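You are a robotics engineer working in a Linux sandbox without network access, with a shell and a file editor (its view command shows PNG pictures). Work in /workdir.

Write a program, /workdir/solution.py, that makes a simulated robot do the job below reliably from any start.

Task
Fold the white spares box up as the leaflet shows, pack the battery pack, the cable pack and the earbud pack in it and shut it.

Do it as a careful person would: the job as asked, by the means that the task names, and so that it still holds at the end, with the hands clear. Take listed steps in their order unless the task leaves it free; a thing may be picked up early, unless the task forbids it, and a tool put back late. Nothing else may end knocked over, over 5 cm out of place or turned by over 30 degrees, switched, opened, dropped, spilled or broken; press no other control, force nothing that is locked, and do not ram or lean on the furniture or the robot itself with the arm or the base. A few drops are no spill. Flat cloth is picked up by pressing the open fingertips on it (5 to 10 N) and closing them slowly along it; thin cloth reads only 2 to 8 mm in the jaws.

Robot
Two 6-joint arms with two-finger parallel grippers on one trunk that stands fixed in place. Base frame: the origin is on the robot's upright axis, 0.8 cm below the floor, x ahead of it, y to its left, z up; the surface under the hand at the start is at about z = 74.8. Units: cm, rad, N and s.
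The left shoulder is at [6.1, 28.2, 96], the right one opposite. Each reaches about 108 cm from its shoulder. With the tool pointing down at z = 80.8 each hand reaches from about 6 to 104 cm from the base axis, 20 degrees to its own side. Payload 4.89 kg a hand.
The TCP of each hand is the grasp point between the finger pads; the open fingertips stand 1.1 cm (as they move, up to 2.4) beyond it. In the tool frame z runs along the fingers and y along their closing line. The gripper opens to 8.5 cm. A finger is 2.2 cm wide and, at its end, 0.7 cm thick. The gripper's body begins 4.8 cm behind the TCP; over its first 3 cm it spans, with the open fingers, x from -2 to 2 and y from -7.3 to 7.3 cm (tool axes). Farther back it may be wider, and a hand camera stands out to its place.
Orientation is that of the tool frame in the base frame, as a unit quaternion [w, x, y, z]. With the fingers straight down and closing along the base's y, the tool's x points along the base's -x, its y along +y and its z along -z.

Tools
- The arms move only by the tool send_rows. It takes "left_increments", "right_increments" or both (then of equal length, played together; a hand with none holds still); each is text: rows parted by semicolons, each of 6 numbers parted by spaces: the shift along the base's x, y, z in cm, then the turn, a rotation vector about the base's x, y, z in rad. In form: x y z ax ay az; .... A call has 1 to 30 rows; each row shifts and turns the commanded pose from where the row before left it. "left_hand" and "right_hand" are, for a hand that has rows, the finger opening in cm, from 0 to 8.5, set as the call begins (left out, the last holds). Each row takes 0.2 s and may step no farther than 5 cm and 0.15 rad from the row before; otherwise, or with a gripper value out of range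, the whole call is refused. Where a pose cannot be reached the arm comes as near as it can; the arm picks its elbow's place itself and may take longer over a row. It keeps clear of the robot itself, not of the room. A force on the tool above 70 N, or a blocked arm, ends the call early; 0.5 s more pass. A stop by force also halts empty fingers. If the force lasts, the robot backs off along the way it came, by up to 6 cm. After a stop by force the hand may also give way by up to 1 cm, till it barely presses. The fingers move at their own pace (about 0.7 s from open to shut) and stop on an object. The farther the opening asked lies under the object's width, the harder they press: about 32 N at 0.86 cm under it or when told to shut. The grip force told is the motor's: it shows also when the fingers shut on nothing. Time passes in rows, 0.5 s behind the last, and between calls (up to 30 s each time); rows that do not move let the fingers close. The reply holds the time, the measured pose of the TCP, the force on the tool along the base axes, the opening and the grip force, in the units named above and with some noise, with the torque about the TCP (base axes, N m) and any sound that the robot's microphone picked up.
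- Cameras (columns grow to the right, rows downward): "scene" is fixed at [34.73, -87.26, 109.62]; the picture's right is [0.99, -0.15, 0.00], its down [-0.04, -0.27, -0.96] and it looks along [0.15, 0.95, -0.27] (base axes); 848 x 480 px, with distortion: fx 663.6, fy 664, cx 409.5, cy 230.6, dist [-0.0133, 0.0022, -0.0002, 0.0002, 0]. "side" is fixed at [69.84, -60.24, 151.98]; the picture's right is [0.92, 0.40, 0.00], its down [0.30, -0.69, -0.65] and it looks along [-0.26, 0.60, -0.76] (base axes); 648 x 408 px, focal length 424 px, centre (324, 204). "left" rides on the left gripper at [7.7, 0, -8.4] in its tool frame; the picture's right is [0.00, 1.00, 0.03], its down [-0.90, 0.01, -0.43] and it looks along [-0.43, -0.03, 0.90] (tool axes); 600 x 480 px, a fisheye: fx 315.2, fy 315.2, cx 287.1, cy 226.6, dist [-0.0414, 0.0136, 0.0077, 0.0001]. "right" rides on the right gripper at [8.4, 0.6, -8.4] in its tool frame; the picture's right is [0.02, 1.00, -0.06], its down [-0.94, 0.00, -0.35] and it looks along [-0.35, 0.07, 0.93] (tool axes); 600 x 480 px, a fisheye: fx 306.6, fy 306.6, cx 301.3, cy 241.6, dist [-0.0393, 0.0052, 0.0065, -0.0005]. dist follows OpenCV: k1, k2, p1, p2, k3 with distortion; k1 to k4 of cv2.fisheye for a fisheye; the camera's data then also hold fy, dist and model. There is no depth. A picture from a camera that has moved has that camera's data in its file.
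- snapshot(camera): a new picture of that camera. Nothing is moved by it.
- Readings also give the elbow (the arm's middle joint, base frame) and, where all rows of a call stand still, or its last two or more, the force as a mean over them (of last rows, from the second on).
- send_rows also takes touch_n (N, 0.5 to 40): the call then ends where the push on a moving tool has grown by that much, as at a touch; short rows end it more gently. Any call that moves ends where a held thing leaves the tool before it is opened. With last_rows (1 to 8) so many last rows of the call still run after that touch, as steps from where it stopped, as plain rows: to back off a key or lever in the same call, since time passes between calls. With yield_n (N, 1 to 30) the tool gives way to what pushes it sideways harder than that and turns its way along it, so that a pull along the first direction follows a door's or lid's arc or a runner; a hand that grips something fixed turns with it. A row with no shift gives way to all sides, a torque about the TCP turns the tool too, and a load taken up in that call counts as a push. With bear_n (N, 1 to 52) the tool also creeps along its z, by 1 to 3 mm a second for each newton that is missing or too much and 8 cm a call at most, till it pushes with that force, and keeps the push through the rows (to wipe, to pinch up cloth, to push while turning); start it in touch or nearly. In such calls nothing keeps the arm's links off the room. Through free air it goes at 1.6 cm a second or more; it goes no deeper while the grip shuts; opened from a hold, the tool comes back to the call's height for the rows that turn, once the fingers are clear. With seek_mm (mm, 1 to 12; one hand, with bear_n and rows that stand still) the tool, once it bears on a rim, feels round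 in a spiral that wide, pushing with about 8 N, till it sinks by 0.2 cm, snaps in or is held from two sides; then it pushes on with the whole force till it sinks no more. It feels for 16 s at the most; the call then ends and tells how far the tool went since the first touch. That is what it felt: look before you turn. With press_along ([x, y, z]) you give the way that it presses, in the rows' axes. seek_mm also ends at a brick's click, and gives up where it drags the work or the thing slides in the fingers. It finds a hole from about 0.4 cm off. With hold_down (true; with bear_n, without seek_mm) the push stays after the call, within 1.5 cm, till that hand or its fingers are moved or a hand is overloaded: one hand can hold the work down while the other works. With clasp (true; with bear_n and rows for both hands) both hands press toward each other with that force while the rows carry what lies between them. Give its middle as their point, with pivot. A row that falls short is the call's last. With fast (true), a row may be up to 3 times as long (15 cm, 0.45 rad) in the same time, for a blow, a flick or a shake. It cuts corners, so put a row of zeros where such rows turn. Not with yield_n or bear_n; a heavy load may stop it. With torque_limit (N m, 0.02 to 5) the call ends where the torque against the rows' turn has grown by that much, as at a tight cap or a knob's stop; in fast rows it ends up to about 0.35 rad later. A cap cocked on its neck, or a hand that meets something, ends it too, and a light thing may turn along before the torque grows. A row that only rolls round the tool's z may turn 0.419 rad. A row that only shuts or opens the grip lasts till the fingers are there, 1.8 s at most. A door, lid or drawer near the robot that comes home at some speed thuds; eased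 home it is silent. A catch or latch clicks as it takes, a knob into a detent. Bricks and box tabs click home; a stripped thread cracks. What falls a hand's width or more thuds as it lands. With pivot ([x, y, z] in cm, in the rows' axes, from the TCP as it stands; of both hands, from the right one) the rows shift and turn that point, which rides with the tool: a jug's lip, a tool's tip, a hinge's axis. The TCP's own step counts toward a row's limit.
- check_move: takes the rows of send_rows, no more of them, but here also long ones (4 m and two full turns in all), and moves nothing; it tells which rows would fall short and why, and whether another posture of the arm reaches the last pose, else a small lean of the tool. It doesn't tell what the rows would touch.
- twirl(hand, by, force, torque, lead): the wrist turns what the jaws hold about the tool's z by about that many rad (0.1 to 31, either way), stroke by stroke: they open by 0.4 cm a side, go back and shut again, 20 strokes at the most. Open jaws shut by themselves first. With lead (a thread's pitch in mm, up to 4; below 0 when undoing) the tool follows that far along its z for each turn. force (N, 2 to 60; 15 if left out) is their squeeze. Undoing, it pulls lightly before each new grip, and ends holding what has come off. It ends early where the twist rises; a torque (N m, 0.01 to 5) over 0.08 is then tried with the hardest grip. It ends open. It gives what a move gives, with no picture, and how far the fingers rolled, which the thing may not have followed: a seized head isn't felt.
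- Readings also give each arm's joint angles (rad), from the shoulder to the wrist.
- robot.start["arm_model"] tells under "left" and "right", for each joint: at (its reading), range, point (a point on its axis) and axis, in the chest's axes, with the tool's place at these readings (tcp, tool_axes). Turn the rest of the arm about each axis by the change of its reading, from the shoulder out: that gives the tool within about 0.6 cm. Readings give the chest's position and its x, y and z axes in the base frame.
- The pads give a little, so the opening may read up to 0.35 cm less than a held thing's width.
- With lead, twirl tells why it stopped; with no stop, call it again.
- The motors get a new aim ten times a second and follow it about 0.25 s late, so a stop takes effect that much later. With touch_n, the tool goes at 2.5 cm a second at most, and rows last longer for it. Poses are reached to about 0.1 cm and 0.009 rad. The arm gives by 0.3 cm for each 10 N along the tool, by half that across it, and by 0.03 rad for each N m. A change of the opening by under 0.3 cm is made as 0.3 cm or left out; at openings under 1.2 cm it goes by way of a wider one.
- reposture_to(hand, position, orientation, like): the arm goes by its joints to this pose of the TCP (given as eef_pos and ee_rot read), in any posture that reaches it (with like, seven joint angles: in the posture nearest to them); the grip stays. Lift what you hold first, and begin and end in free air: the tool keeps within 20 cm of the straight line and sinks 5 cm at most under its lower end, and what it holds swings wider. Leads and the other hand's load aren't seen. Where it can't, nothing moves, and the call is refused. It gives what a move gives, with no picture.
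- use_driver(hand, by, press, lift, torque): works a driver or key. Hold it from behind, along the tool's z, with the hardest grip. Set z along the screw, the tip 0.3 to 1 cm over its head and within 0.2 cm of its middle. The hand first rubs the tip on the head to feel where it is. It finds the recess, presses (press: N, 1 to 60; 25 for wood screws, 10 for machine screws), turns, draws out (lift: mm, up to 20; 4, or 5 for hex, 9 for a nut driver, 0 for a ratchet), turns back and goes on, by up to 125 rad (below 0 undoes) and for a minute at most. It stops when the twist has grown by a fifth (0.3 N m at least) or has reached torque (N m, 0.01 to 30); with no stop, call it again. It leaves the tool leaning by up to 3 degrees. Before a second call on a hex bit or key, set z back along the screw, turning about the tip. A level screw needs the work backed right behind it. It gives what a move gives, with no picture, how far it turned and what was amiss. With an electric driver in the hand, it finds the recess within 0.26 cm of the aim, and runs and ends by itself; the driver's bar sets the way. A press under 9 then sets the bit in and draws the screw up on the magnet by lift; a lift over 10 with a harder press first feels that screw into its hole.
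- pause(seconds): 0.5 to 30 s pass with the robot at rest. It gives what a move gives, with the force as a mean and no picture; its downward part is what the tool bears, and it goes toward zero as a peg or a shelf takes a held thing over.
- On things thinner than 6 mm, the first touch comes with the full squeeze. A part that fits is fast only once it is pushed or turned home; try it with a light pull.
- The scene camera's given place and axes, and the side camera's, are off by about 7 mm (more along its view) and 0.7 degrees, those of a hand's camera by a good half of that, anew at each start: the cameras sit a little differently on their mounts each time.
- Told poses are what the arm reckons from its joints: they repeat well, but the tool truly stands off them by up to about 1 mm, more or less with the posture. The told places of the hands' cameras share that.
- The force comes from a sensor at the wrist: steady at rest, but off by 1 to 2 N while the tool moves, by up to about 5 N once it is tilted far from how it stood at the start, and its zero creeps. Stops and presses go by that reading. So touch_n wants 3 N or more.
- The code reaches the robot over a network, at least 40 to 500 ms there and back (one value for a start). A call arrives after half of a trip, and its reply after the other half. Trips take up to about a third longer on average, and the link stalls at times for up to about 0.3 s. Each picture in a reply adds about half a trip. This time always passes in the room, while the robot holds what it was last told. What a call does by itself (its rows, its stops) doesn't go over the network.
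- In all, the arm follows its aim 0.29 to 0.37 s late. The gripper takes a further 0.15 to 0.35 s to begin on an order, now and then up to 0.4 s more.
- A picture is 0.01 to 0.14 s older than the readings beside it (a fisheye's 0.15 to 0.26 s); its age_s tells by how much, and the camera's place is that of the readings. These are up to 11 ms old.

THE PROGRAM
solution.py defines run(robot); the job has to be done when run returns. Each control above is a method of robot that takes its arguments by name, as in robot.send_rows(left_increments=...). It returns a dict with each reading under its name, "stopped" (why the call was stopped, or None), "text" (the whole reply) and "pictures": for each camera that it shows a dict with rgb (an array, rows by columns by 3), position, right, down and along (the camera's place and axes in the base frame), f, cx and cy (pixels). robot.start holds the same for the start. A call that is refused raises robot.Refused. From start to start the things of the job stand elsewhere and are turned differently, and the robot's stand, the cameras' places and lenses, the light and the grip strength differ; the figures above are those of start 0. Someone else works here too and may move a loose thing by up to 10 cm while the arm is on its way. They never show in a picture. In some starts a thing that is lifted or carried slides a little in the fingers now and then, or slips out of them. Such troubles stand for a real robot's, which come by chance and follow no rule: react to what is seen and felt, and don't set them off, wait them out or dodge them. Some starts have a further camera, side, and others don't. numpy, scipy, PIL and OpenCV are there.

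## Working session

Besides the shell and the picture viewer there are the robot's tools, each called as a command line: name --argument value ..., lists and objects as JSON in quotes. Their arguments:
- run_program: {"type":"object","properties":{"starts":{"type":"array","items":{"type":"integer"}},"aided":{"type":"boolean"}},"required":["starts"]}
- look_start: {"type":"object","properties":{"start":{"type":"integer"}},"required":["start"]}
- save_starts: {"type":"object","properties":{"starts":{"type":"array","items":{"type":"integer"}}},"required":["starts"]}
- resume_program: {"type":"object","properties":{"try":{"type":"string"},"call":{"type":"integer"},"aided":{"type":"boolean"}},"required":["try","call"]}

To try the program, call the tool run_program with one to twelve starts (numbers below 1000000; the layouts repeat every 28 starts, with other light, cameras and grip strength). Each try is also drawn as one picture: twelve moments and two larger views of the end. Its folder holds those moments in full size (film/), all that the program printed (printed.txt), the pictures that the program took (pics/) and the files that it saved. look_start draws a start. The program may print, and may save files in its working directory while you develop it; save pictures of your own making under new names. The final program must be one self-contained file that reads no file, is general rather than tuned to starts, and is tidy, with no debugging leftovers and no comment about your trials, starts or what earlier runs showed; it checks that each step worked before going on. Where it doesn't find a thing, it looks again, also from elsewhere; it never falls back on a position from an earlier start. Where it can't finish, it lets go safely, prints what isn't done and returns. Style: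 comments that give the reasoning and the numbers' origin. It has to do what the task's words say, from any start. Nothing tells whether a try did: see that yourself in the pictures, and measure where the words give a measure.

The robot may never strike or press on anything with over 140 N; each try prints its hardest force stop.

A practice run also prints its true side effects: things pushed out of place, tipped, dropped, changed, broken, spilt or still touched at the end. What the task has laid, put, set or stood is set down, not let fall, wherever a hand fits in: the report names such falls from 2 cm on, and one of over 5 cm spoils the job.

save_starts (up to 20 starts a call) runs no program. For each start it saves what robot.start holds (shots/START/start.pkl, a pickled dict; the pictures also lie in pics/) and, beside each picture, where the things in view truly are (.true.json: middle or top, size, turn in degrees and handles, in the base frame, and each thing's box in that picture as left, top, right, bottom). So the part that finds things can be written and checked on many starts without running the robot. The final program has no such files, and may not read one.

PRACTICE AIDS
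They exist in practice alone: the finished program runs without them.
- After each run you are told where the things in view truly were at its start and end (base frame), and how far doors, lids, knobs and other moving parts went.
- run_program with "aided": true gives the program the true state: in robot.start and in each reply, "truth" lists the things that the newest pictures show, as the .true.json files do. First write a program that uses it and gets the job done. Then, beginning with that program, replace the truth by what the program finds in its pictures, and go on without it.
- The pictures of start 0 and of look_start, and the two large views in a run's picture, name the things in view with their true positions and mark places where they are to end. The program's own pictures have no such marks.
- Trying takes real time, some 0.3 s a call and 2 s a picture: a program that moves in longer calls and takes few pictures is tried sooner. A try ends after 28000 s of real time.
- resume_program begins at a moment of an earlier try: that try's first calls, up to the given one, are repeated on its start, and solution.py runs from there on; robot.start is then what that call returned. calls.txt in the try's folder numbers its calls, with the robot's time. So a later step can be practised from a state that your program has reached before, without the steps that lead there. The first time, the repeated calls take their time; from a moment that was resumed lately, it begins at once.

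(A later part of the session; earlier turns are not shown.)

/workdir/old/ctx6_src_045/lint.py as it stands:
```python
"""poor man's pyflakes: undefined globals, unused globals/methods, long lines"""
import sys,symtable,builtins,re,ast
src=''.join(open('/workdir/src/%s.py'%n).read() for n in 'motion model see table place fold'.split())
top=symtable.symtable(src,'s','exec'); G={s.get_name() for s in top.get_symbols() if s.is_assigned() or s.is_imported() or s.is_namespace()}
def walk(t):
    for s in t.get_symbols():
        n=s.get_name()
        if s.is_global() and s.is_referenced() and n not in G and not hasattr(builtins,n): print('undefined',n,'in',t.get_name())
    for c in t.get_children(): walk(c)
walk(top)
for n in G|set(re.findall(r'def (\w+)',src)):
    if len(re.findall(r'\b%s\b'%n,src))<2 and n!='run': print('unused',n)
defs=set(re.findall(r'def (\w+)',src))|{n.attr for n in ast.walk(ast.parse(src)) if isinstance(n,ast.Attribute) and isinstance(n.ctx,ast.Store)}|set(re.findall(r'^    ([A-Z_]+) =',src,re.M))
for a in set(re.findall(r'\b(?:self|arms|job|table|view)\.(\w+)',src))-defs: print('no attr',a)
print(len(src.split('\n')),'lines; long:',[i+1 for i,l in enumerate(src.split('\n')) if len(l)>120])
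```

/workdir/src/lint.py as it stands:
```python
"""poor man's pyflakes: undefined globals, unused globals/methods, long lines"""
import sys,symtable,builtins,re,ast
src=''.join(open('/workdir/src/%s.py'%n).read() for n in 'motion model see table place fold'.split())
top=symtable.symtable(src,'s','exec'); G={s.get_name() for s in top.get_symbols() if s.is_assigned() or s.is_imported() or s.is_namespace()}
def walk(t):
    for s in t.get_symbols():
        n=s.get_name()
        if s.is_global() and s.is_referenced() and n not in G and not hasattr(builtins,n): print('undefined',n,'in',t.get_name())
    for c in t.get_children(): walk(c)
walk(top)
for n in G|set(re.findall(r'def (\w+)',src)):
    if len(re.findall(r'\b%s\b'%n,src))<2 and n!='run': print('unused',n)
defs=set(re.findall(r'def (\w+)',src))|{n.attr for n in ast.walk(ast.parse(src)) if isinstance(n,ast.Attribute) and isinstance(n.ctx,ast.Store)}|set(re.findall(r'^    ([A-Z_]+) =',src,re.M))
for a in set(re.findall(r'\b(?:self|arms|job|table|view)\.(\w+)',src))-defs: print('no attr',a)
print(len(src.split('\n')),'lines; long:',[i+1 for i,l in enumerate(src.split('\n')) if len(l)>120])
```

run_program --starts '[39,41,45,46,47,49]' --aided true

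```text
start 39: the program ran to its end; ended at 902 s after 476 calls; force stops 0; side effects: none; picture: runs/046_start39/film.png
truly, at the start (base frame, cm): white spares box middle [44.5, -2.3, 75.0], turned -136.0 degrees; battery pack middle [44.2, 21.0, 75.6], turned -40.0 degrees; white spares box inside top [44.6, -2.4, 75.2], turned -136.0 degrees; cable pack middle [36.3, -25.7, 75.7], turned -60.0 degrees; earbud pack middle [66.5, 29.6, 75.6], turned -4.0 degrees; white spares box lid middle [54.8, -12.8, 75.0], turned to -0.0 degrees (shut 90.0, open 0.0); white spares box lid flap middle [59.4, -17.5, 75.0], turned to 0.0 degrees (shut 90.0, open 0.0); white spares box back wall middle [49.8, -7.7, 75.0], turned to -0.0 degrees (shut 90.0, open 0.0); white spares box right lid wing middle [47.0, -20.7, 75.0], turned to 0.0 degrees (shut 90.0, open 0.0); white spares box left lid wing middle [62.9, -5.2, 75.0], turned to 0.0 degrees (shut 90.0, open 0.0); white spares box right back ear middle [41.1, -16.1, 75.0], turned to 0.0 degrees (shut 90.0, open 0.0); white spares box left back ear middle [58.4, 0.8, 75.0], turned to 0.0 degrees (shut 90.0, open 0.0); white spares box right side middle [35.8, -10.8, 75.0], turned to 0.0 degrees (shut 90.0, open 0.0); white spares box left front ear middle [47.7, 11.7, 75.0], turned to 0.0 degrees (shut 90.0, open 0.0); white spares box left side middle [53.1, 6.2, 75.0], turned to 0.0 degrees (shut 90.0, open 0.0); leaflet middle [78.7, 5.4, 88.1], turned -96.0 degrees
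truly, at the end (base frame, cm): white spares box middle [39.7, -2.5, 75.0], turned -108.0 degrees; battery pack middle [39.9, -2.6, 75.9], turned -109.0 degrees; white spares box inside top [39.9, -2.6, 75.2], turned -108.0 degrees; cable pack middle [37.9, -8.2, 76.0], turned -108.0 degrees; earbud pack middle [41.9, 3.3, 75.9], turned -108.0 degrees; white spares box left lid wing middle [43.2, 6.4, 77.4], turned to 94.8 degrees (shut 90.0, open 0.0); white spares box left side middle [42.9, 7.1, 77.0], turned to 89.8 degrees (shut 90.0, open 0.0); white spares box right back ear middle [42.3, -11.7, 76.9], turned to 89.3 degrees (shut 90.0, open 0.0); white spares box left back ear middle [47.3, 3.3, 76.9], turned to 89.3 degrees (shut 90.0, open 0.0); white spares box left front ear middle [37.1, 6.5, 77.0], turned to 89.5 degrees (shut 90.0, open 0.0); white spares box right lid wing middle [37.1, -11.8, 77.4], turned to 95.0 degrees (shut 90.0, open 0.0); white spares box lid middle [40.4, -2.7, 78.8], turned to 94.2 degrees (shut 90.0, open 0.0); white spares box right side middle [36.5, -12.2, 77.0], turned to 90.0 degrees (shut 90.0, open 0.0); white spares box wall top middle [34.6, -0.8, 78.9], turned to 87.8 degrees (shut 90.0, open 0.0); white spares box lid flap middle [35.4, -1.1, 77.2], turned to 85.1 degrees (shut 90.0, open 0.0); white spares box back wall middle [45.2, -4.3, 77.0], turned to 86.8 degrees (shut 90.0, open 0.0)
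truly, parts that move: white spares box lid turns from 90 (shut) to 0 (open) degrees: -0 at the start, -0.1 to 94.2 on the way, 94.2 at the end; white spares box lid flap turns from 90 (shut) to 0 (open) degrees: 0 at the start, 0 to 106.7 on the way, 85.1 at the end; white spares box back wall turns from 90 (shut) to 0 (open) degrees: -0 at the start, -0.1 to 91.7 on the way, 86.8 at the end; white spares box right lid wing turns from 90 (shut) to 0 (open) degrees: 0 at the start, 0 to 172 on the way, 95 at the end; white spares box left lid wing turns from 90 (shut) to 0 (open) degrees: 0 at the start, 0 to 172 on the way, 94.8 at the end; white spares box right back ear turns from 90 (shut) to 0 (open) degrees: 0 at the start, -78.9 to 168.5 on the way, 89.3 at the end; white spares box left back ear turns from 90 (shut) to 0 (open) degrees: 0 at the start, -78.9 to 169.3 on the way, 89.3 at the end; white spares box right side turns from 90 (shut) to 0 (open) degrees: 0 at the start, 0 to 161.3 on the way, 90 at the end
Trouble with the cable pack: it has slipped out

start 41: the program ran to its end; ended at 969 s after 490 calls; force stops 0; side effects: none; picture: runs/046_start41/film.png
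truly, at the start (base frame, cm): white spares box middle [53.4, -9.6, 74.7], turned 47.0 degrees; battery pack middle [37.5, -37.8, 75.3], turned -107.0 degrees; white spares box inside top [53.3, -9.5, 74.9], turned 47.0 degrees; cable pack middle [49.2, 26.2, 75.4], turned -101.0 degrees; earbud pack middle [63.7, 14.4, 75.4], turned 87.0 degrees; white spares box left front ear middle [50.8, -23.7, 74.7], turned to 0.0 degrees (shut 90.0, open 0.0); white spares box inner wall middle [62.3, -17.9, 74.7], turned to 0.0 degrees (shut 90.0, open 0.0); white spares box left side middle [45.1, -18.4, 74.7], turned to 0.0 degrees (shut 90.0, open 0.0); white spares box wall top middle [60.6, -16.4, 74.7], turned to -0.0 degrees (shut 90.0, open 0.0); white spares box front wall middle [59.0, -14.8, 74.7], turned to -0.0 degrees (shut 90.0, open 0.0); white spares box right lid wing middle [50.1, 8.7, 74.7], turned to 0.0 degrees (shut 90.0, open 0.0); white spares box right back ear middle [56.2, 4.4, 74.7], turned to 0.0 degrees (shut 90.0, open 0.0); white spares box left back ear middle [39.6, -13.2, 74.7], turned to 0.0 degrees (shut 90.0, open 0.0); white spares box right side middle [61.7, -0.8, 74.7], turned to 0.0 degrees (shut 90.0, open 0.0); white spares box lid flap middle [37.8, 5.0, 74.7], turned to 0.0 degrees (shut 90.0, open 0.0); white spares box lid middle [42.7, 0.5, 74.7], turned to -0.0 degrees (shut 90.0, open 0.0)
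truly, at the end (base frame, cm): white spares box middle [41.7, -5.5, 74.7], turned -94.0 degrees; battery pack middle [41.2, -12.0, 75.6], turned -95.0 degrees; white spares box inside top [41.9, -5.5, 74.9], turned -94.0 degrees; cable pack middle [41.5, -6.0, 75.7], turned -96.0 degrees; earbud pack middle [42.1, 0.6, 75.7], turned 86.0 degrees; white spares box left lid wing middle [42.9, 4.0, 77.1], turned to 95.8 degrees (shut 90.0, open 0.0); white spares box right lid wing middle [41.5, -15.1, 77.1], turned to 95.8 degrees (shut 90.0, open 0.0); white spares box left side middle [42.5, 4.6, 76.7], turned to 90.2 degrees (shut 90.0, open 0.0); white spares box right back ear middle [46.5, -13.8, 76.6], turned to 89.3 degrees (shut 90.0, open 0.0); white spares box left back ear middle [47.6, 2.0, 76.6], turned to 89.3 degrees (shut 90.0, open 0.0); white spares box right side middle [41.0, -15.6, 76.7], turned to 90.2 degrees (shut 90.0, open 0.0); white spares box left front ear middle [37.0, 2.6, 76.6], turned to 89.5 degrees (shut 90.0, open 0.0); white spares box lid middle [42.4, -5.6, 78.5], turned to 94.3 degrees (shut 90.0, open 0.0); white spares box right front ear middle [35.8, -12.8, 76.6], turned to 89.5 degrees (shut 90.0, open 0.0); white spares box back wall middle [47.5, -5.9, 76.7], turned to 86.9 degrees (shut 90.0, open 0.0); white spares box wall top middle [36.4, -5.1, 78.6], turned to 87.3 degrees (shut 90.0, open 0.0)
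truly, parts that move: white spares box left front ear turns from 90 (shut) to 0 (open) degrees: 0 at the start, -78.9 to 155.2 on the way, 89.5 at the end; white spares box inner wall turns from 90 (shut) to 0 (open) degrees: 0 at the start, 0 to 109 on the way, 91.6 at the end; white spares box left side turns from 90 (shut) to 0 (open) degrees: 0 at the start, 0 to 161.2 on the way, 90.2 at the end; white spares box wall top turns from 90 (shut) to 0 (open) degrees: -0 at the start, -0 to 98.4 on the way, 87.3 at the end; white spares box front wall turns from 90 (shut) to 0 (open) degrees: -0 at the start, -0 to 91.6 on the way, 89.2 at the end; white spares box right lid wing turns from 90 (shut) to 0 (open) degrees: 0 at the start, 0 to 172 on the way, 95.8 at the end; white spares box right back ear turns from 90 (shut) to 0 (open) degrees: 0 at the start, -78.9 to 167 on the way, 89.3 at the end; white spares box left back ear turns from 90 (shut) to 0 (open) degrees: 0 at the start, -78.9 to 169.6 on the way, 89.3 at the end
Trouble with the battery pack: it is no longer there

start 45: the program ran to its end; ended at 984 s after 460 calls; force stops 0; side effects: none; picture: runs/046_start45/film.png
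truly, at the start (base frame, cm): white spares box middle [62.1, -2.4, 74.6], turned -68.0 degrees; battery pack middle [80.3, 23.7, 75.3], turned 10.0 degrees; white spares box inside top [62.3, -2.3, 74.8], turned -68.0 degrees; cable pack middle [74.2, -21.5, 75.2], turned -72.0 degrees; earbud pack middle [60.8, 16.9, 75.3], turned 123.0 degrees; white spares box right front ear middle [59.5, -16.5, 74.6], turned to 0.0 degrees (shut 90.0, open 0.0); white spares box right side middle [66.7, -13.6, 74.6], turned to 0.0 degrees (shut 90.0, open 0.0); white spares box left side middle [57.6, 8.9, 74.6], turned to 0.0 degrees (shut 90.0, open 0.0); white spares box left front ear middle [50.4, 5.9, 74.6], turned to 0.0 degrees (shut 90.0, open 0.0); white spares box left back ear middle [64.6, 11.7, 74.6], turned to 0.0 degrees (shut 90.0, open 0.0); white spares box right back ear middle [73.7, -10.7, 74.6], turned to 0.0 degrees (shut 90.0, open 0.0); white spares box front wall middle [55.1, -5.2, 74.6], turned to -0.0 degrees (shut 90.0, open 0.0); white spares box wall top middle [52.9, -6.1, 74.6], turned to -0.0 degrees (shut 90.0, open 0.0); white spares box inner wall middle [50.9, -6.9, 74.6], turned to 0.0 degrees (shut 90.0, open 0.0); white spares box left lid wing middle [71.8, 13.6, 74.6], turned to 0.0 degrees (shut 90.0, open 0.0); white spares box right lid wing middle [80.2, -7.0, 74.6], turned to 0.0 degrees (shut 90.0, open 0.0)
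truly, at the end (base frame, cm): white spares box middle [55.3, -0.3, 74.6], turned -89.0 degrees; battery pack middle [55.0, -0.6, 75.6], turned 89.0 degrees; white spares box inside top [55.5, -0.3, 74.8], turned -89.0 degrees; cable pack middle [55.7, -6.5, 75.5], turned -89.0 degrees; earbud pack middle [54.9, 5.8, 75.6], turned 91.0 degrees; white spares box left lid wing middle [55.6, 9.3, 77.1], turned to 96.8 degrees (shut 90.0, open 0.0); white spares box right lid wing middle [55.9, -9.8, 77.1], turned to 96.6 degrees (shut 90.0, open 0.0); white spares box left back ear middle [60.5, 7.7, 76.6], turned to 89.3 degrees (shut 90.0, open 0.0); white spares box left side middle [55.2, 9.9, 76.6], turned to 90.0 degrees (shut 90.0, open 0.0); white spares box right side middle [55.5, -10.4, 76.6], turned to 90.1 degrees (shut 90.0, open 0.0); white spares box right back ear middle [60.8, -8.1, 76.5], turned to 89.3 degrees (shut 90.0, open 0.0); white spares box lid middle [56.0, -0.3, 78.5], turned to 93.5 degrees (shut 90.0, open 0.0); white spares box left front ear middle [49.9, 7.4, 76.6], turned to 89.5 degrees (shut 90.0, open 0.0); white spares box right front ear middle [50.1, -8.1, 76.6], turned to 89.5 degrees (shut 90.0, open 0.0); white spares box back wall middle [61.1, -0.2, 76.6], turned to 86.8 degrees (shut 90.0, open 0.0); white spares box wall top middle [50.0, -0.4, 78.5], turned to 90.2 degrees (shut 90.0, open 0.0)
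truly, parts that move: white spares box right front ear turns from 90 (shut) to 0 (open) degrees: 0 at the start, -78.9 to 155.4 on the way, 89.5 at the end; white spares box right side turns from 90 (shut) to 0 (open) degrees: 0 at the start, 0 to 161.1 on the way, 90.1 at the end; white spares box left side turns from 90 (shut) to 0 (open) degrees: 0 at the start, 0 to 161.1 on the way, 90 at the end; white spares box left front ear turns from 90 (shut) to 0 (open) degrees: 0 at the start, -78.9 to 155.2 on the way, 89.5 at the end; white spares box left back ear turns from 90 (shut) to 0 (open) degrees: 0 at the start, -78.9 to 168.4 on the way, 89.3 at the end; white spares box right back ear turns from 90 (shut) to 0 (open) degrees: 0 at the start, -78.9 to 170.1 on the way, 89.3 at the end; white spares box front wall turns from 90 (shut) to 0 (open) degrees: -0 at the start, -0 to 91 on the way, 89.2 at the end; white spares box wall top turns from 90 (shut) to 0 (open) degrees: -0 at the start, -0 to 98.6 on the way, 90.2 at the end

start 46: the program ran to its end; ended at 888 s after 445 calls; force stops 0; side effects: none; picture: runs/046_start46/film.png
truly, at the start (base frame, cm): white spares box middle [55.8, -12.4, 75.0], turned 0.0 degrees; battery pack middle [54.6, 25.1, 75.7], turned -119.0 degrees; white spares box inside top [55.8, -12.2, 75.2], turned 0.0 degrees; cable pack middle [73.8, 35.3, 75.7], turned -171.0 degrees; earbud pack middle [65.7, -34.0, 75.6], turned -165.0 degrees; white spares box inner wall middle [55.7, -24.5, 75.0], turned to 0.0 degrees (shut 90.0, open 0.0); white spares box right front ear middle [67.9, -20.2, 75.0], turned to 0.0 degrees (shut 90.0, open 0.0); white spares box wall top middle [55.8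, -22.3, 75.0], turned to -0.0 degrees (shut 90.0, open 0.0); white spares box front wall middle [55.8, -20.0, 75.0], turned to -0.0 degrees (shut 90.0, open 0.0); white spares box lid flap middle [55.9, 9.0, 75.0], turned to 0.0 degrees (shut 90.0, open 0.0); white spares box right side middle [67.9, -12.4, 75.0], turned to 0.0 degrees (shut 90.0, open 0.0); white spares box lid middle [55.9, 2.4, 75.0], turned to -0.0 degrees (shut 90.0, open 0.0); white spares box left front ear middle [43.7, -20.1, 75.0], turned to 0.0 degrees (shut 90.0, open 0.0); white spares box left lid wing middle [44.8, 2.6, 75.0], turned to 0.0 degrees (shut 90.0, open 0.0); white spares box right lid wing middle [67.0, 2.5, 75.0], turned to 0.0 degrees (shut 90.0, open 0.0); white spares box right back ear middle [67.9, -4.9, 75.0], turned to 0.0 degrees (shut 90.0, open 0.0)
truly, at the end (base frame, cm): white spares box middle [49.6, -0.1, 75.0], turned -95.0 degrees; battery pack middle [49.7, 0.3, 76.0], turned -93.0 degrees; white spares box inside top [49.8, -0.2, 75.2], turned -95.0 degrees; cable pack middle [50.4, 6.0, 76.0], turned -96.0 degrees; earbud pack middle [49.2, -6.0, 75.9], turned -96.0 degrees; white spares box left lid wing middle [50.9, 9.4, 77.5], turned to 95.3 degrees (shut 90.0, open 0.0); white spares box right lid wing middle [49.3, -9.7, 77.5], turned to 95.9 degrees (shut 90.0, open 0.0); white spares box left side middle [50.5, 10.0, 77.0], turned to 90.2 degrees (shut 90.0, open 0.0); white spares box right back ear middle [54.3, -8.5, 76.9], turned to 89.3 degrees (shut 90.0, open 0.0); white spares box left back ear middle [55.6, 7.3, 76.9], turned to 89.3 degrees (shut 90.0, open 0.0); white spares box right side middle [48.8, -10.3, 77.0], turned to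 89.9 degrees (shut 90.0, open 0.0); white spares box left front ear middle [44.9, 8.0, 76.9], turned to 89.5 degrees (shut 90.0, open 0.0); white spares box lid middle [50.3, -0.2, 78.9], turned to 93.7 degrees (shut 90.0, open 0.0); white spares box right front ear middle [43.6, -7.4, 77.0], turned to 89.5 degrees (shut 90.0, open 0.0); white spares box wall top middle [44.3, 0.3, 78.9], turned to 88.5 degrees (shut 90.0, open 0.0); white spares box back wall middle [55.4, -0.6, 77.0], turned to 86.8 degrees (shut 90.0, open 0.0)
truly, parts that move: white spares box inner wall turns from 90 (shut) to 0 (open) degrees: 0 at the start, 0 to 108.9 on the way, 90.5 at the end; white spares box right front ear turns from 90 (shut) to 0 (open) degrees: 0 at the start, -77.2 to 157.8 on the way, 89.5 at the end; white spares box wall top turns from 90 (shut) to 0 (open) degrees: -0 at the start, -0 to 98.7 on the way, 88.5 at the end; white spares box front wall turns from 90 (shut) to 0 (open) degrees: -0 at the start, -0 to 91.3 on the way, 89.2 at the end; white spares box lid flap turns from 90 (shut) to 0 (open) degrees: 0 at the start, 0 to 105.5 on the way, 85.5 at the end; white spares box right side turns from 90 (shut) to 0 (open) degrees: 0 at the start, 0 to 160.3 on the way, 89.9 at the end; white spares box lid turns from 90 (shut) to 0 (open) degrees: -0 at the start, -0.1 to 93.7 on the way, 93.7 at the end; white spares box left front ear turns from 90 (shut) to 0 (open) degrees: 0 at the start, -78.9 to 155.4 on the way, 89.5 at the end

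start 47: the program ran to its end; ended at 986 s after 493 calls; force stops 0; side effects: none; picture: runs/046_start47/film.png
truly, at the start (base frame, cm): white spares box middle [60.4, 5.3, 75.1], turned 128.0 degrees; battery pack middle [47.2, 27.0, 75.8], turned 140.0 degrees; white spares box inside top [60.3, 5.2, 75.2], turned 128.0 degrees; cable pack middle [38.5, 20.1, 75.7], turned 160.0 degrees; earbud pack middle [69.8, -9.8, 75.8], turned -32.0 degrees; white spares box left lid wing middle [55.6, -12.7, 75.1], turned to 0.0 degrees (shut 90.0, open 0.0); white spares box left back ear middle [62.0, -8.9, 75.1], turned to 0.0 degrees (shut 90.0, open 0.0); white spares box lid middle [48.9, -3.9, 75.1], turned to -0.0 degrees (shut 90.0, open 0.0); white spares box lid flap middle [43.7, -8.0, 75.1], turned to 0.0 degrees (shut 90.0, open 0.0); white spares box back wall middle [54.4, 0.5, 75.1], turned to -0.0 degrees (shut 90.0, open 0.0); white spares box left side middle [67.9, -4.2, 75.1], turned to 0.0 degrees (shut 90.0, open 0.0); white spares box right lid wing middle [41.8, 4.7, 75.1], turned to 0.0 degrees (shut 90.0, open 0.0); white spares box right front ear middle [58.9, 19.6, 75.1], turned to 0.0 degrees (shut 90.0, open 0.0); white spares box left front ear middle [74.0, 0.6, 75.1], turned to 0.0 degrees (shut 90.0, open 0.0); white spares box right back ear middle [47.0, 10.0, 75.1], turned to 0.0 degrees (shut 90.0, open 0.0); white spares box front wall middle [66.4, 10.0, 75.1], turned to -0.0 degrees (shut 90.0, open 0.0)
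truly, at the end (base frame, cm): white spares box middle [50.4, 0.3, 75.1], turned -95.0 degrees; battery pack middle [50.8, 0.2, 76.1], turned 85.0 degrees; white spares box inside top [50.6, 0.3, 75.2], turned -95.0 degrees; cable pack middle [51.2, 6.4, 76.0], turned 85.0 degrees; earbud pack middle [50.1, -5.4, 76.1], turned -95.0 degrees; white spares box left lid wing middle [51.7, 9.8, 77.6], turned to 96.0 degrees (shut 90.0, open 0.0); white spares box left side middle [51.3, 10.4, 77.1], turned to 89.9 degrees (shut 90.0, open 0.0); white spares box right lid wing middle [50.1, -9.3, 77.6], turned to 96.0 degrees (shut 90.0, open 0.0); white spares box left back ear middle [56.4, 7.7, 77.0], turned to 89.3 degrees (shut 90.0, open 0.0); white spares box right back ear middle [55.1, -8.1, 77.0], turned to 89.3 degrees (shut 90.0, open 0.0); white spares box right side middle [49.6, -9.8, 77.1], turned to 90.0 degrees (shut 90.0, open 0.0); white spares box left front ear middle [45.8, 8.4, 77.0], turned to 89.5 degrees (shut 90.0, open 0.0); white spares box lid middle [51.1, 0.2, 79.0], turned to 93.3 degrees (shut 90.0, open 0.0); white spares box right front ear middle [44.5, -7.0, 77.0], turned to 89.5 degrees (shut 90.0, open 0.0); white spares box wall top middle [45.1, 0.7, 79.0], turned to 88.4 degrees (shut 90.0, open 0.0); white spares box back wall middle [56.2, -0.2, 77.1], turned to 86.8 degrees (shut 90.0, open 0.0)
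truly, parts that move: white spares box left lid wing turns from 90 (shut) to 0 (open) degrees: 0 at the start, 0 to 172 on the way, 96 at the end; white spares box left back ear turns from 90 (shut) to 0 (open) degrees: 0 at the start, -78 to 169.7 on the way, 89.3 at the end; white spares box lid turns from 90 (shut) to 0 (open) degrees: -0 at the start, -0 to 93.3 on the way, 93.3 at the end; white spares box lid flap turns from 90 (shut) to 0 (open) degrees: 0 at the start, 0 to 104.1 on the way, 85.8 at the end; white spares box back wall turns from 90 (shut) to 0 (open) degrees: -0 at the start, -0.2 to 90.7 on the way, 86.8 at the end; white spares box left side turns from 90 (shut) to 0 (open) degrees: 0 at the start, 0 to 160.5 on the way, 89.9 at the end; white spares box right lid wing turns from 90 (shut) to 0 (open) degrees: 0 at the start, 0 to 172 on the way, 96 at the end; white spares box right front ear turns from 90 (shut) to 0 (open) degrees: 0 at the start, -78.9 to 156.1 on the way, 89.5 at the end

start 49: the program ran to its end; ended at 1073 s after 502 calls; force stops 0; side effects: none; picture: runs/046_start49/film.png
truly, at the start (base frame, cm): white spares box middle [46.1, -9.6, 74.1], turned 44.0 degrees; battery pack middle [49.2, 28.7, 74.8], turned -59.0 degrees; white spares box inside top [46.0, -9.5, 74.3], turned 44.0 degrees; cable pack middle [57.9, 15.2, 74.8], turned -29.0 degrees; earbud pack middle [38.3, -30.2, 74.8], turned -173.0 degrees; white spares box right back ear middle [49.6, 4.2, 74.1], turned to 0.0 degrees (shut 90.0, open 0.0); white spares box right lid wing middle [43.8, 8.9, 74.1], turned to 0.0 degrees (shut 90.0, open 0.0); white spares box right side middle [54.9, -1.2, 74.1], turned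 to 0.0 degrees (shut 90.0, open 0.0); white spares box right front ear middle [60.2, -6.9, 74.1], turned to 0.0 degrees (shut 90.0, open 0.0); white spares box lid middle [35.9, 1.0, 74.1], turned to -0.0 degrees (shut 90.0, open 0.0); white spares box back wall middle [40.8, -4.1, 74.1], turned to -0.0 degrees (shut 90.0, open 0.0); white spares box inner wall middle [54.5, -18.4, 74.1], turned to 0.0 degrees (shut 90.0, open 0.0); white spares box lid flap middle [31.3, 5.9, 74.1], turned to 0.0 degrees (shut 90.0, open 0.0); white spares box wall top middle [53.0, -16.8, 74.1], turned to -0.0 degrees (shut 90.0, open 0.0); leaflet middle [78.6, -5.9, 87.2], turned -98.0 degrees; white spares box front wall middle [51.4, -15.1, 74.1], turned to -0.0 degrees (shut 90.0, open 0.0)
truly, at the end (base frame, cm): white spares box middle [40.6, -2.9, 74.1], turned -103.0 degrees; battery pack middle [40.5, -3.0, 75.1], turned -102.0 degrees; white spares box inside top [40.8, -3.0, 74.3], turned -103.0 degrees; cable pack middle [41.8, 2.9, 75.1], turned -103.0 degrees; earbud pack middle [39.4, -8.7, 75.1], turned -102.0 degrees; white spares box left lid wing middle [43.2, 6.3, 76.5], turned to 96.6 degrees (shut 90.0, open 0.0); white spares box left side middle [42.8, 7.0, 76.1], turned to 90.0 degrees (shut 90.0, open 0.0); white spares box right back ear middle [44.1, -11.8, 76.0], turned to 89.3 degrees (shut 90.0, open 0.0); white spares box left back ear middle [47.6, 3.7, 76.0], turned to 89.3 degrees (shut 90.0, open 0.0); white spares box right lid wing middle [39.1, -12.3, 76.5], turned to 96.9 degrees (shut 90.0, open 0.0); white spares box right side middle [38.4, -12.8, 76.1], turned to 90.1 degrees (shut 90.0, open 0.0); white spares box left front ear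 middle [37.1, 5.8, 76.0], turned to 89.5 degrees (shut 90.0, open 0.0); white spares box lid middle [41.3, -3.1, 77.9], turned to 94.6 degrees (shut 90.0, open 0.0); white spares box wall top middle [35.4, -1.8, 78.0], turned to 87.3 degrees (shut 90.0, open 0.0); white spares box back wall middle [46.3, -4.2, 76.1], turned to 86.9 degrees (shut 90.0, open 0.0); white spares box right front ear middle [33.7, -9.3, 76.0], turned to 89.5 degrees (shut 90.0, open 0.0)
truly, parts that move: white spares box right back ear turns from 90 (shut) to 0 (open) degrees: 0 at the start, -78.8 to 168.6 on the way, 89.3 at the end; white spares box right lid wing turns from 90 (shut) to 0 (open) degrees: 0 at the start, 0 to 172 on the way, 96.9 at the end; white spares box right side turns from 90 (shut) to 0 (open) degrees: 0 at the start, 0 to 160.8 on the way, 90.1 at the end; white spares box right front ear turns from 90 (shut) to 0 (open) degrees: 0 at the start, -78.9 to 152.8 on the way, 89.5 at the end; white spares box lid turns from 90 (shut) to 0 (open) degrees: -0 at the start, -0 to 94.6 on the way, 94.6 at the end; white spares box back wall turns from 90 (shut) to 0 (open) degrees: -0 at the start, -0.4 to 91 on the way, 86.9 at the end; white spares box inner wall turns from 90 (shut) to 0 (open) degrees: 0 at the start, 0 to 108.6 on the way, 91.7 at the end; white spares box lid flap turns from 90 (shut) to 0 (open) degrees: 0 at the start, 0 to 107.8 on the way, 84.7 at the end
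```

```bash
cd /workdir && ls && wc -l src/*.py && cat mk && python3 src/lint.py
```

```text
crop
geo.py
lg
ll
loc
loc2
mk
old
pics
runs
shots
sm
solution.py
src
start0
summ.py
v
   104 src/aid.py
    24 src/cam.py
     8 src/ed.py
   620 src/fold.py
    15 src/lint.py
    16 src/local.py
    77 src/model.py
   209 src/motion.py
   281 src/place.py
    11 src/s1.py
   168 src/see.py
    28 src/shots.py
    15 src/show.py
   229 src/sim.py
    16 src/t1.py
    13 src/t2.py
    12 src/t3.py
    13 src/t4.py
    16 src/t5.py
    11 src/t6.py
     6 src/t7.py
   154 src/table.py
    51 src/x2_proven_lid.py
  2097 total
#!/bin/sh
# mk [statefile] [LAST]: dev build (logs truth beside what it sees); with a state file it resumes after that step
cd /workdir; cat src/motion.py src/model.py src/see.py src/table.py src/place.py src/fold.py src/aid.py > solution.py
[ -n "$1" ] && python3 -c "
import sys,zlib,base64;print('import zlib,base64; STATE=zlib.decompress(base64.b64decode(%r))'%base64.b64encode(zlib.compress(open('$1','rb').read())))" >> solution.py
[ -n "$2" ] && echo "LAST=$2" >> solution.py; true
1510 lines; long: [938, 1068]
```

```bash
cd /workdir && cat src/motion.py src/model.py
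```

```text
import re

import cv2
import numpy as np
from scipy.optimize import least_squares
from scipy.spatial.transform import Rotation

X, Y, Z = np.eye(3)
HANDS = ("left", "right")
# The box is worked on with its front toward the robot, so each hand has its own side of it.
SIGN = {"left": -1, "right": 1}
OWN_SIDE = {"left": Y, "right": -Y}
OTHER = {"left": "right", "right": "left"}


class Failed(Exception):
    """A step did not work and there is no safe way to go on with it."""


# ---------------------------------------------------------------- geometry

def vec(*parts):
    return np.array(parts, float)


def unit(v):
    return np.asarray(v, float) / np.linalg.norm(v)


def turn(axis, degrees):
    return Rotation.from_rotvec(unit(axis) * np.radians(degrees)).as_matrix()


def swing(start, toward, degrees):
    """The unit vector `start`, swung toward the perpendicular one `toward`."""
    return start * np.cos(np.radians(degrees)) + toward * np.sin(np.radians(degrees))


def tool_axes(along, camera_side):
    """Tool orientation with the fingers pointing `along` and the camera on that side."""
    z = unit(along)
    x = unit(camera_side - z * (camera_side @ z))
    return np.column_stack([x, np.cross(z, x), z])


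def tip_length(opening):
    """How far the fingertips stand beyond the TCP: they ride on links 5.7 cm long."""
    return np.sqrt(5.715 ** 2 - (opening / 2 - 0.49) ** 2) - 3.304


TIP = vec(0, 0, tip_length(0))      # middle of the shut fingertips, in the tool frame
NAIL = TIP - 1.1 * X                # their edge on the side away from the camera


def wrap(degrees):
    return (degrees + 180) % 360 - 180


def heading(direction):
    return np.degrees(np.arctan2(direction[1], direction[0]))


def from_shoulder(hand, position):
    """The level way from the arm's first, upright axis to that place."""
    return (position - 6 * X - 42 * OWN_SIDE[hand])[:2]


def wrist_roll(hand, position, camera_side):
    """The last joint's angle with the fingers down at that place. It ends at 169 degrees."""
    reach = from_shoulder(hand, position)
    offset = np.degrees(np.arcsin(min(1, 13.4 / np.linalg.norm(reach))))    # the wrist is cranked
    return wrap(heading(-camera_side) - heading(reach) + SIGN[hand] * offset)


# ---------------------------------------------------------------- the arms

def increments(*poses):
    rows = [np.r_[p - p0, Rotation.from_matrix(R @ R0.T).as_rotvec()] for (p0, R0), (p, R) in zip(poses, poses[1:])]
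    return "; ".join(" ".join("%.5f" % number for number in row) for row in rows)


class Arms:
    """Keeps the commanded poses and turns lists of poses into rows."""

    MAX_TURN = 0.14                 # rad a row, just under the limit
    GIVE = 0.03                     # cm that the arm yields for each newton

    def __init__(self, robot):
        self.robot = robot
        self.reply = robot.start
        self.aim = {h: self.pose(h) for h in HANDS}
        self.grip = {h: self.opening(h) for h in HANDS}
        self.bearing = set()
        self.heard = ""
        self.correcting = False

    def ask(self, control, **arguments):
        """Use one of the robot's controls. A sound may come with any reply, so all are read for it."""
        try:
            reply = getattr(self.robot, control)(**arguments)
        except self.robot.Refused as refusal:
            raise Failed(str(refusal))
        self.heard += "".join(re.findall("heard:.*", reply["text"]))
        return reply

    def wait(self, seconds=0.5):
        self.reply = self.ask("pause", seconds=seconds)

    def pose(self, hand):
        rotation = Rotation.from_quat(np.roll(self.reply[hand + "_ee_rot"], -1))
        return np.array(self.reply[hand + "_eef_pos"], float), rotation.as_matrix()

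    def force(self, hand):
        return np.array(self.reply[hand + "_ft_force"], float)

    def opening(self, hand):
        return self.reply[hand + "_opening"]

    def between(self, start, goals, step):
        """Poses of all hands from `start` to `goals`, in rows of at most `step` cm."""
        spans = {h: (p - start[h][0], Rotation.from_matrix(R @ start[h][1].T).as_rotvec())
                 for h, (p, R) in goals.items()}
        count = max(max(np.linalg.norm(d) / step, np.linalg.norm(a) / self.MAX_TURN)
                    for d, a in spans.values())
        count = max(1, int(np.ceil(count - 1e-6)))
        return [{h: (start[h][0] + d * k, Rotation.from_rotvec(a * k).as_matrix() @ start[h][1])
                 for h, (d, a) in spans.items()} for k in np.arange(1, count + 1) / count]

    def follow(self, waypoints, step=4.0, grip=None, **options):
        """Go through waypoints ({hand: pose}). Tells whether an asked-for touch ended it."""
        rows, here = [], self.aim
        for goals in waypoints:
            rows += self.between(here, goals, step)
            here = goals
        for first in range(0, len(rows), 30):
            call = dict(options)
            chunk = rows[first:first + 30]
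            before = dict(self.aim)
            for hand in chunk[0]:
                call[hand + "_increments"] = increments(self.aim[hand], *[row[hand] for row in chunk])
                self.aim[hand] = chunk[-1][hand]
                if grip is not None:
                    call[hand + "_hand"] = self.grip[hand] = float(grip)
            self.reply = self.ask("send_rows", **call)
            why = self.reply["stopped"]
            if why and "as was asked" in why:
                # The command now lies on the line of travel, as far along as the tool got.
                for hand in chunk[0]:
                    (p0, R0), way = before[hand], self.aim[hand][0] - before[hand][0]
                    way = way / max(np.linalg.norm(way), 1e-9)
                    self.aim[hand] = (p0 + way * ((self.pose(hand)[0] - p0) @ way), R0)
                return True
            if why:
                self.aim.update({hand: self.pose(hand) for hand in chunk[0]})
                if "left the tool" not in why:
                    raise Failed(why)
                # Card that gives way between the jaws reads like that too, so go on.
                row = first + int(re.search(r"row (\d+)", why).group(1)) - 1
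                return self.follow(rows[row:], step * 1.01, grip, **options)
            if "out of reach" in self.reply["text"]:
                self.make_good(chunk[-1], 1.5)
        return False

    def make_good(self, goals, limit=None):
        """Rows that were stopped or fell short leave the command off its aim: take that anew."""
        self.wait()
        self.aim.update({hand: self.pose(hand) for hand in goals})
        if not self.correcting:
            self.correcting = True
            try:
                self.follow([goals], step=1)
            finally:
                self.correcting = False
        if limit and self.miss(goals) > limit:
            raise Failed("a pose is out of the arm's reach")

    def miss(self, goals):
        return max(np.linalg.norm(self.pose(hand)[0] - goals[hand][0]) for hand in goals)

    def can_reach(self, hand, poses):
        reply = self.ask("check_move", **{hand + "_increments": increments(self.aim[hand], *poses)})
        return "fall short" not in reply["text"]

    def move(self, hand, *poses, **options):
        return self.follow([{hand: pose} for pose in poses], **options)

    def shift(self, hand, by, **options):
        p, R = self.aim[hand]
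        return self.move(hand, (p + by, R), **options)

    def set_grip(self, hand, opening):
        self.shift(hand, 0 * Z, grip=opening)

    def touch(self, hand, by, newton=4, step=0.2):
        """Go by at most `by`, slowly, till something is felt."""
        return self.shift(hand, by, step=step, touch_n=newton)

    def bear(self, hand, newton):
        """Press down, and keep that up while the other hand works."""
        # A pressing arm bends outward; the slant keeps it from shoving the card away.
        self.move(hand, *[self.aim[hand]] * 5, bear_n=newton, hold_down=True, press_along=[-0.15, 0, -1])
        self.bearing.add(hand)

    def ease(self, hand, by=2.2 * Z):
        """End that press. It crept by an untold way, so the aim is taken anew in free air."""
        if hand in self.bearing:
            self.bearing.discard(hand)
            self.shift(hand, by, step=1.2)
            self.aim[hand] = self.pose(hand)


# ---------------------------------------------------------------- the blank
# Box frame: the origin is the middle of the floor, half way through the card; x runs to the
# box's right, y toward its lid. All sizes were measured in rectified pictures of the flat blank.

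HALF = 0.14                                     # half the card's thickness
SIDE_X, WING_X = 10.15, 9.7                     # creases that run along y
EAR_Y, WALL_Y, LID_Y, FLAP_Y = 5.32, 5.65, 9.57, 19.84      # creases that run along x
WALL_H, TOP_W, LID_D, LEAF_H = 3.92, 0.68, 10.27, 3.05      # panels, crease to far edge
MIDDLE = vec(0, 4.3, 0)                         # middle of the whole blank


def whole(right_half):
    return right_half + [(-x, y) for x, y in reversed(right_half)]


# name: (panel that it hangs on or None for the table, point of its crease, way out, outline)
PANELS = {
    "floor": (None, WALL_Y * Y, -Y, whole([(10.15, -5.65), (10.15, 5.65)])),
    "front wall": ("floor", -WALL_Y * Y, -Y, whole([(10.2, -5.65), (10.2, -9.57)])),
    "wall top": ("front wall", -LID_Y * Y, -Y, whole([(9.86, -9.57), (9.86, -10.25)])),
    "inner wall": ("wall top", -10.25 * Y, -Y, whole([(9.86, -10.25), (9.59, -13.95), (7.5, -13.95),
                                                      (7.2, -14.27), (4.1, -14.27), (3.8, -13.95)])),
    "back wall": (None, WALL_Y * Y, Y, whole([(10.2, 5.65), (10.2, 9.57)])),
    "lid": ("back wall", LID_Y * Y, Y, whole([(9.7, 9.57), (9.7, 19.84)])),
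    "flap": ("lid", FLAP_Y * Y, Y, whole([(9.22, 19.84), (8.04, 22.85)])),
}
for _side, _s in SIGN.items():
    for _name, _parent, _crease, _out, _outline in (
        ("side", "floor", _s * SIDE_X * X, _s * X,
         [(10.15, -5.35), (14.07, -5.35), (14.07, 5.35), (10.15, 5.35)]),
        ("front ear", _side + " side", -EAR_Y * Y, -Y,
         [(10.48, -5.32), (13.87, -5.32), (13.87, -8.5), (12.88, -10.38), (10.48, -10.38)]),
        ("back ear", _side + " side", EAR_Y * Y, Y,
         [(10.48, 5.32), (13.87, 5.32), (13.87, 7.95), (12.88, 9.9), (10.48, 9.9)]),
        ("wing", "lid", _s * WING_X * X, _s * X,
         [(9.7, 10.17), (10.7, 10.54), (11.7, 11.55), (12.78, 13.43), (12.78, 17.93), (9.7, 19.06)]),
    ):
        PANELS[_side + " " + _name] = (_parent, _crease, _out, [(_s * x, y) for x, y in _outline])


def rim_points(outline, spacing=0.5):
    corners = np.array([(x, y, 0) for x, y in outline])
    return np.vstack([np.linspace(a, b, int(np.linalg.norm(b - a) / spacing) + 1, endpoint=False)
                      for a, b in zip(corners, np.roll(corners, -1, 0))])


RIMS = {name: rim_points(panel[3]) for name, panel in PANELS.items()}
OWNER = np.concatenate([[name] * len(rim) for name, rim in RIMS.items()])


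def frame_of(box):
    """Origin and axes of the box frame. A box is a dict of x, y, z, yaw and its folds' angles."""
    return vec(box["x"], box["y"], box["z"]), turn(Z, box["yaw"])


def in_base(box, points):
    origin, axes = frame_of(box)
    return origin + np.asarray(points, float) @ axes.T


def in_box(box, points):
    origin, axes = frame_of(box)
    return (points - origin) @ axes


def card_rims(box):
    """The rims of all panels in the base frame, on both faces of the card: 2 x points x 3."""
    frames, rims = {None: frame_of(box)}, []
    for name, (parent, crease, out, _) in PANELS.items():
        origin, axes = frames[parent]
        folded = axes @ turn(np.cross(out, Z), box[name]) if box.get(name) else axes
        frames[name] = (origin + (axes - folded) @ crease, folded)
        middle = frames[name][0] + RIMS[name] @ folded.T
        rims.append([middle + HALF * folded[:, 2], middle - HALF * folded[:, 2]])
    return np.concatenate(rims, axis=1)
```

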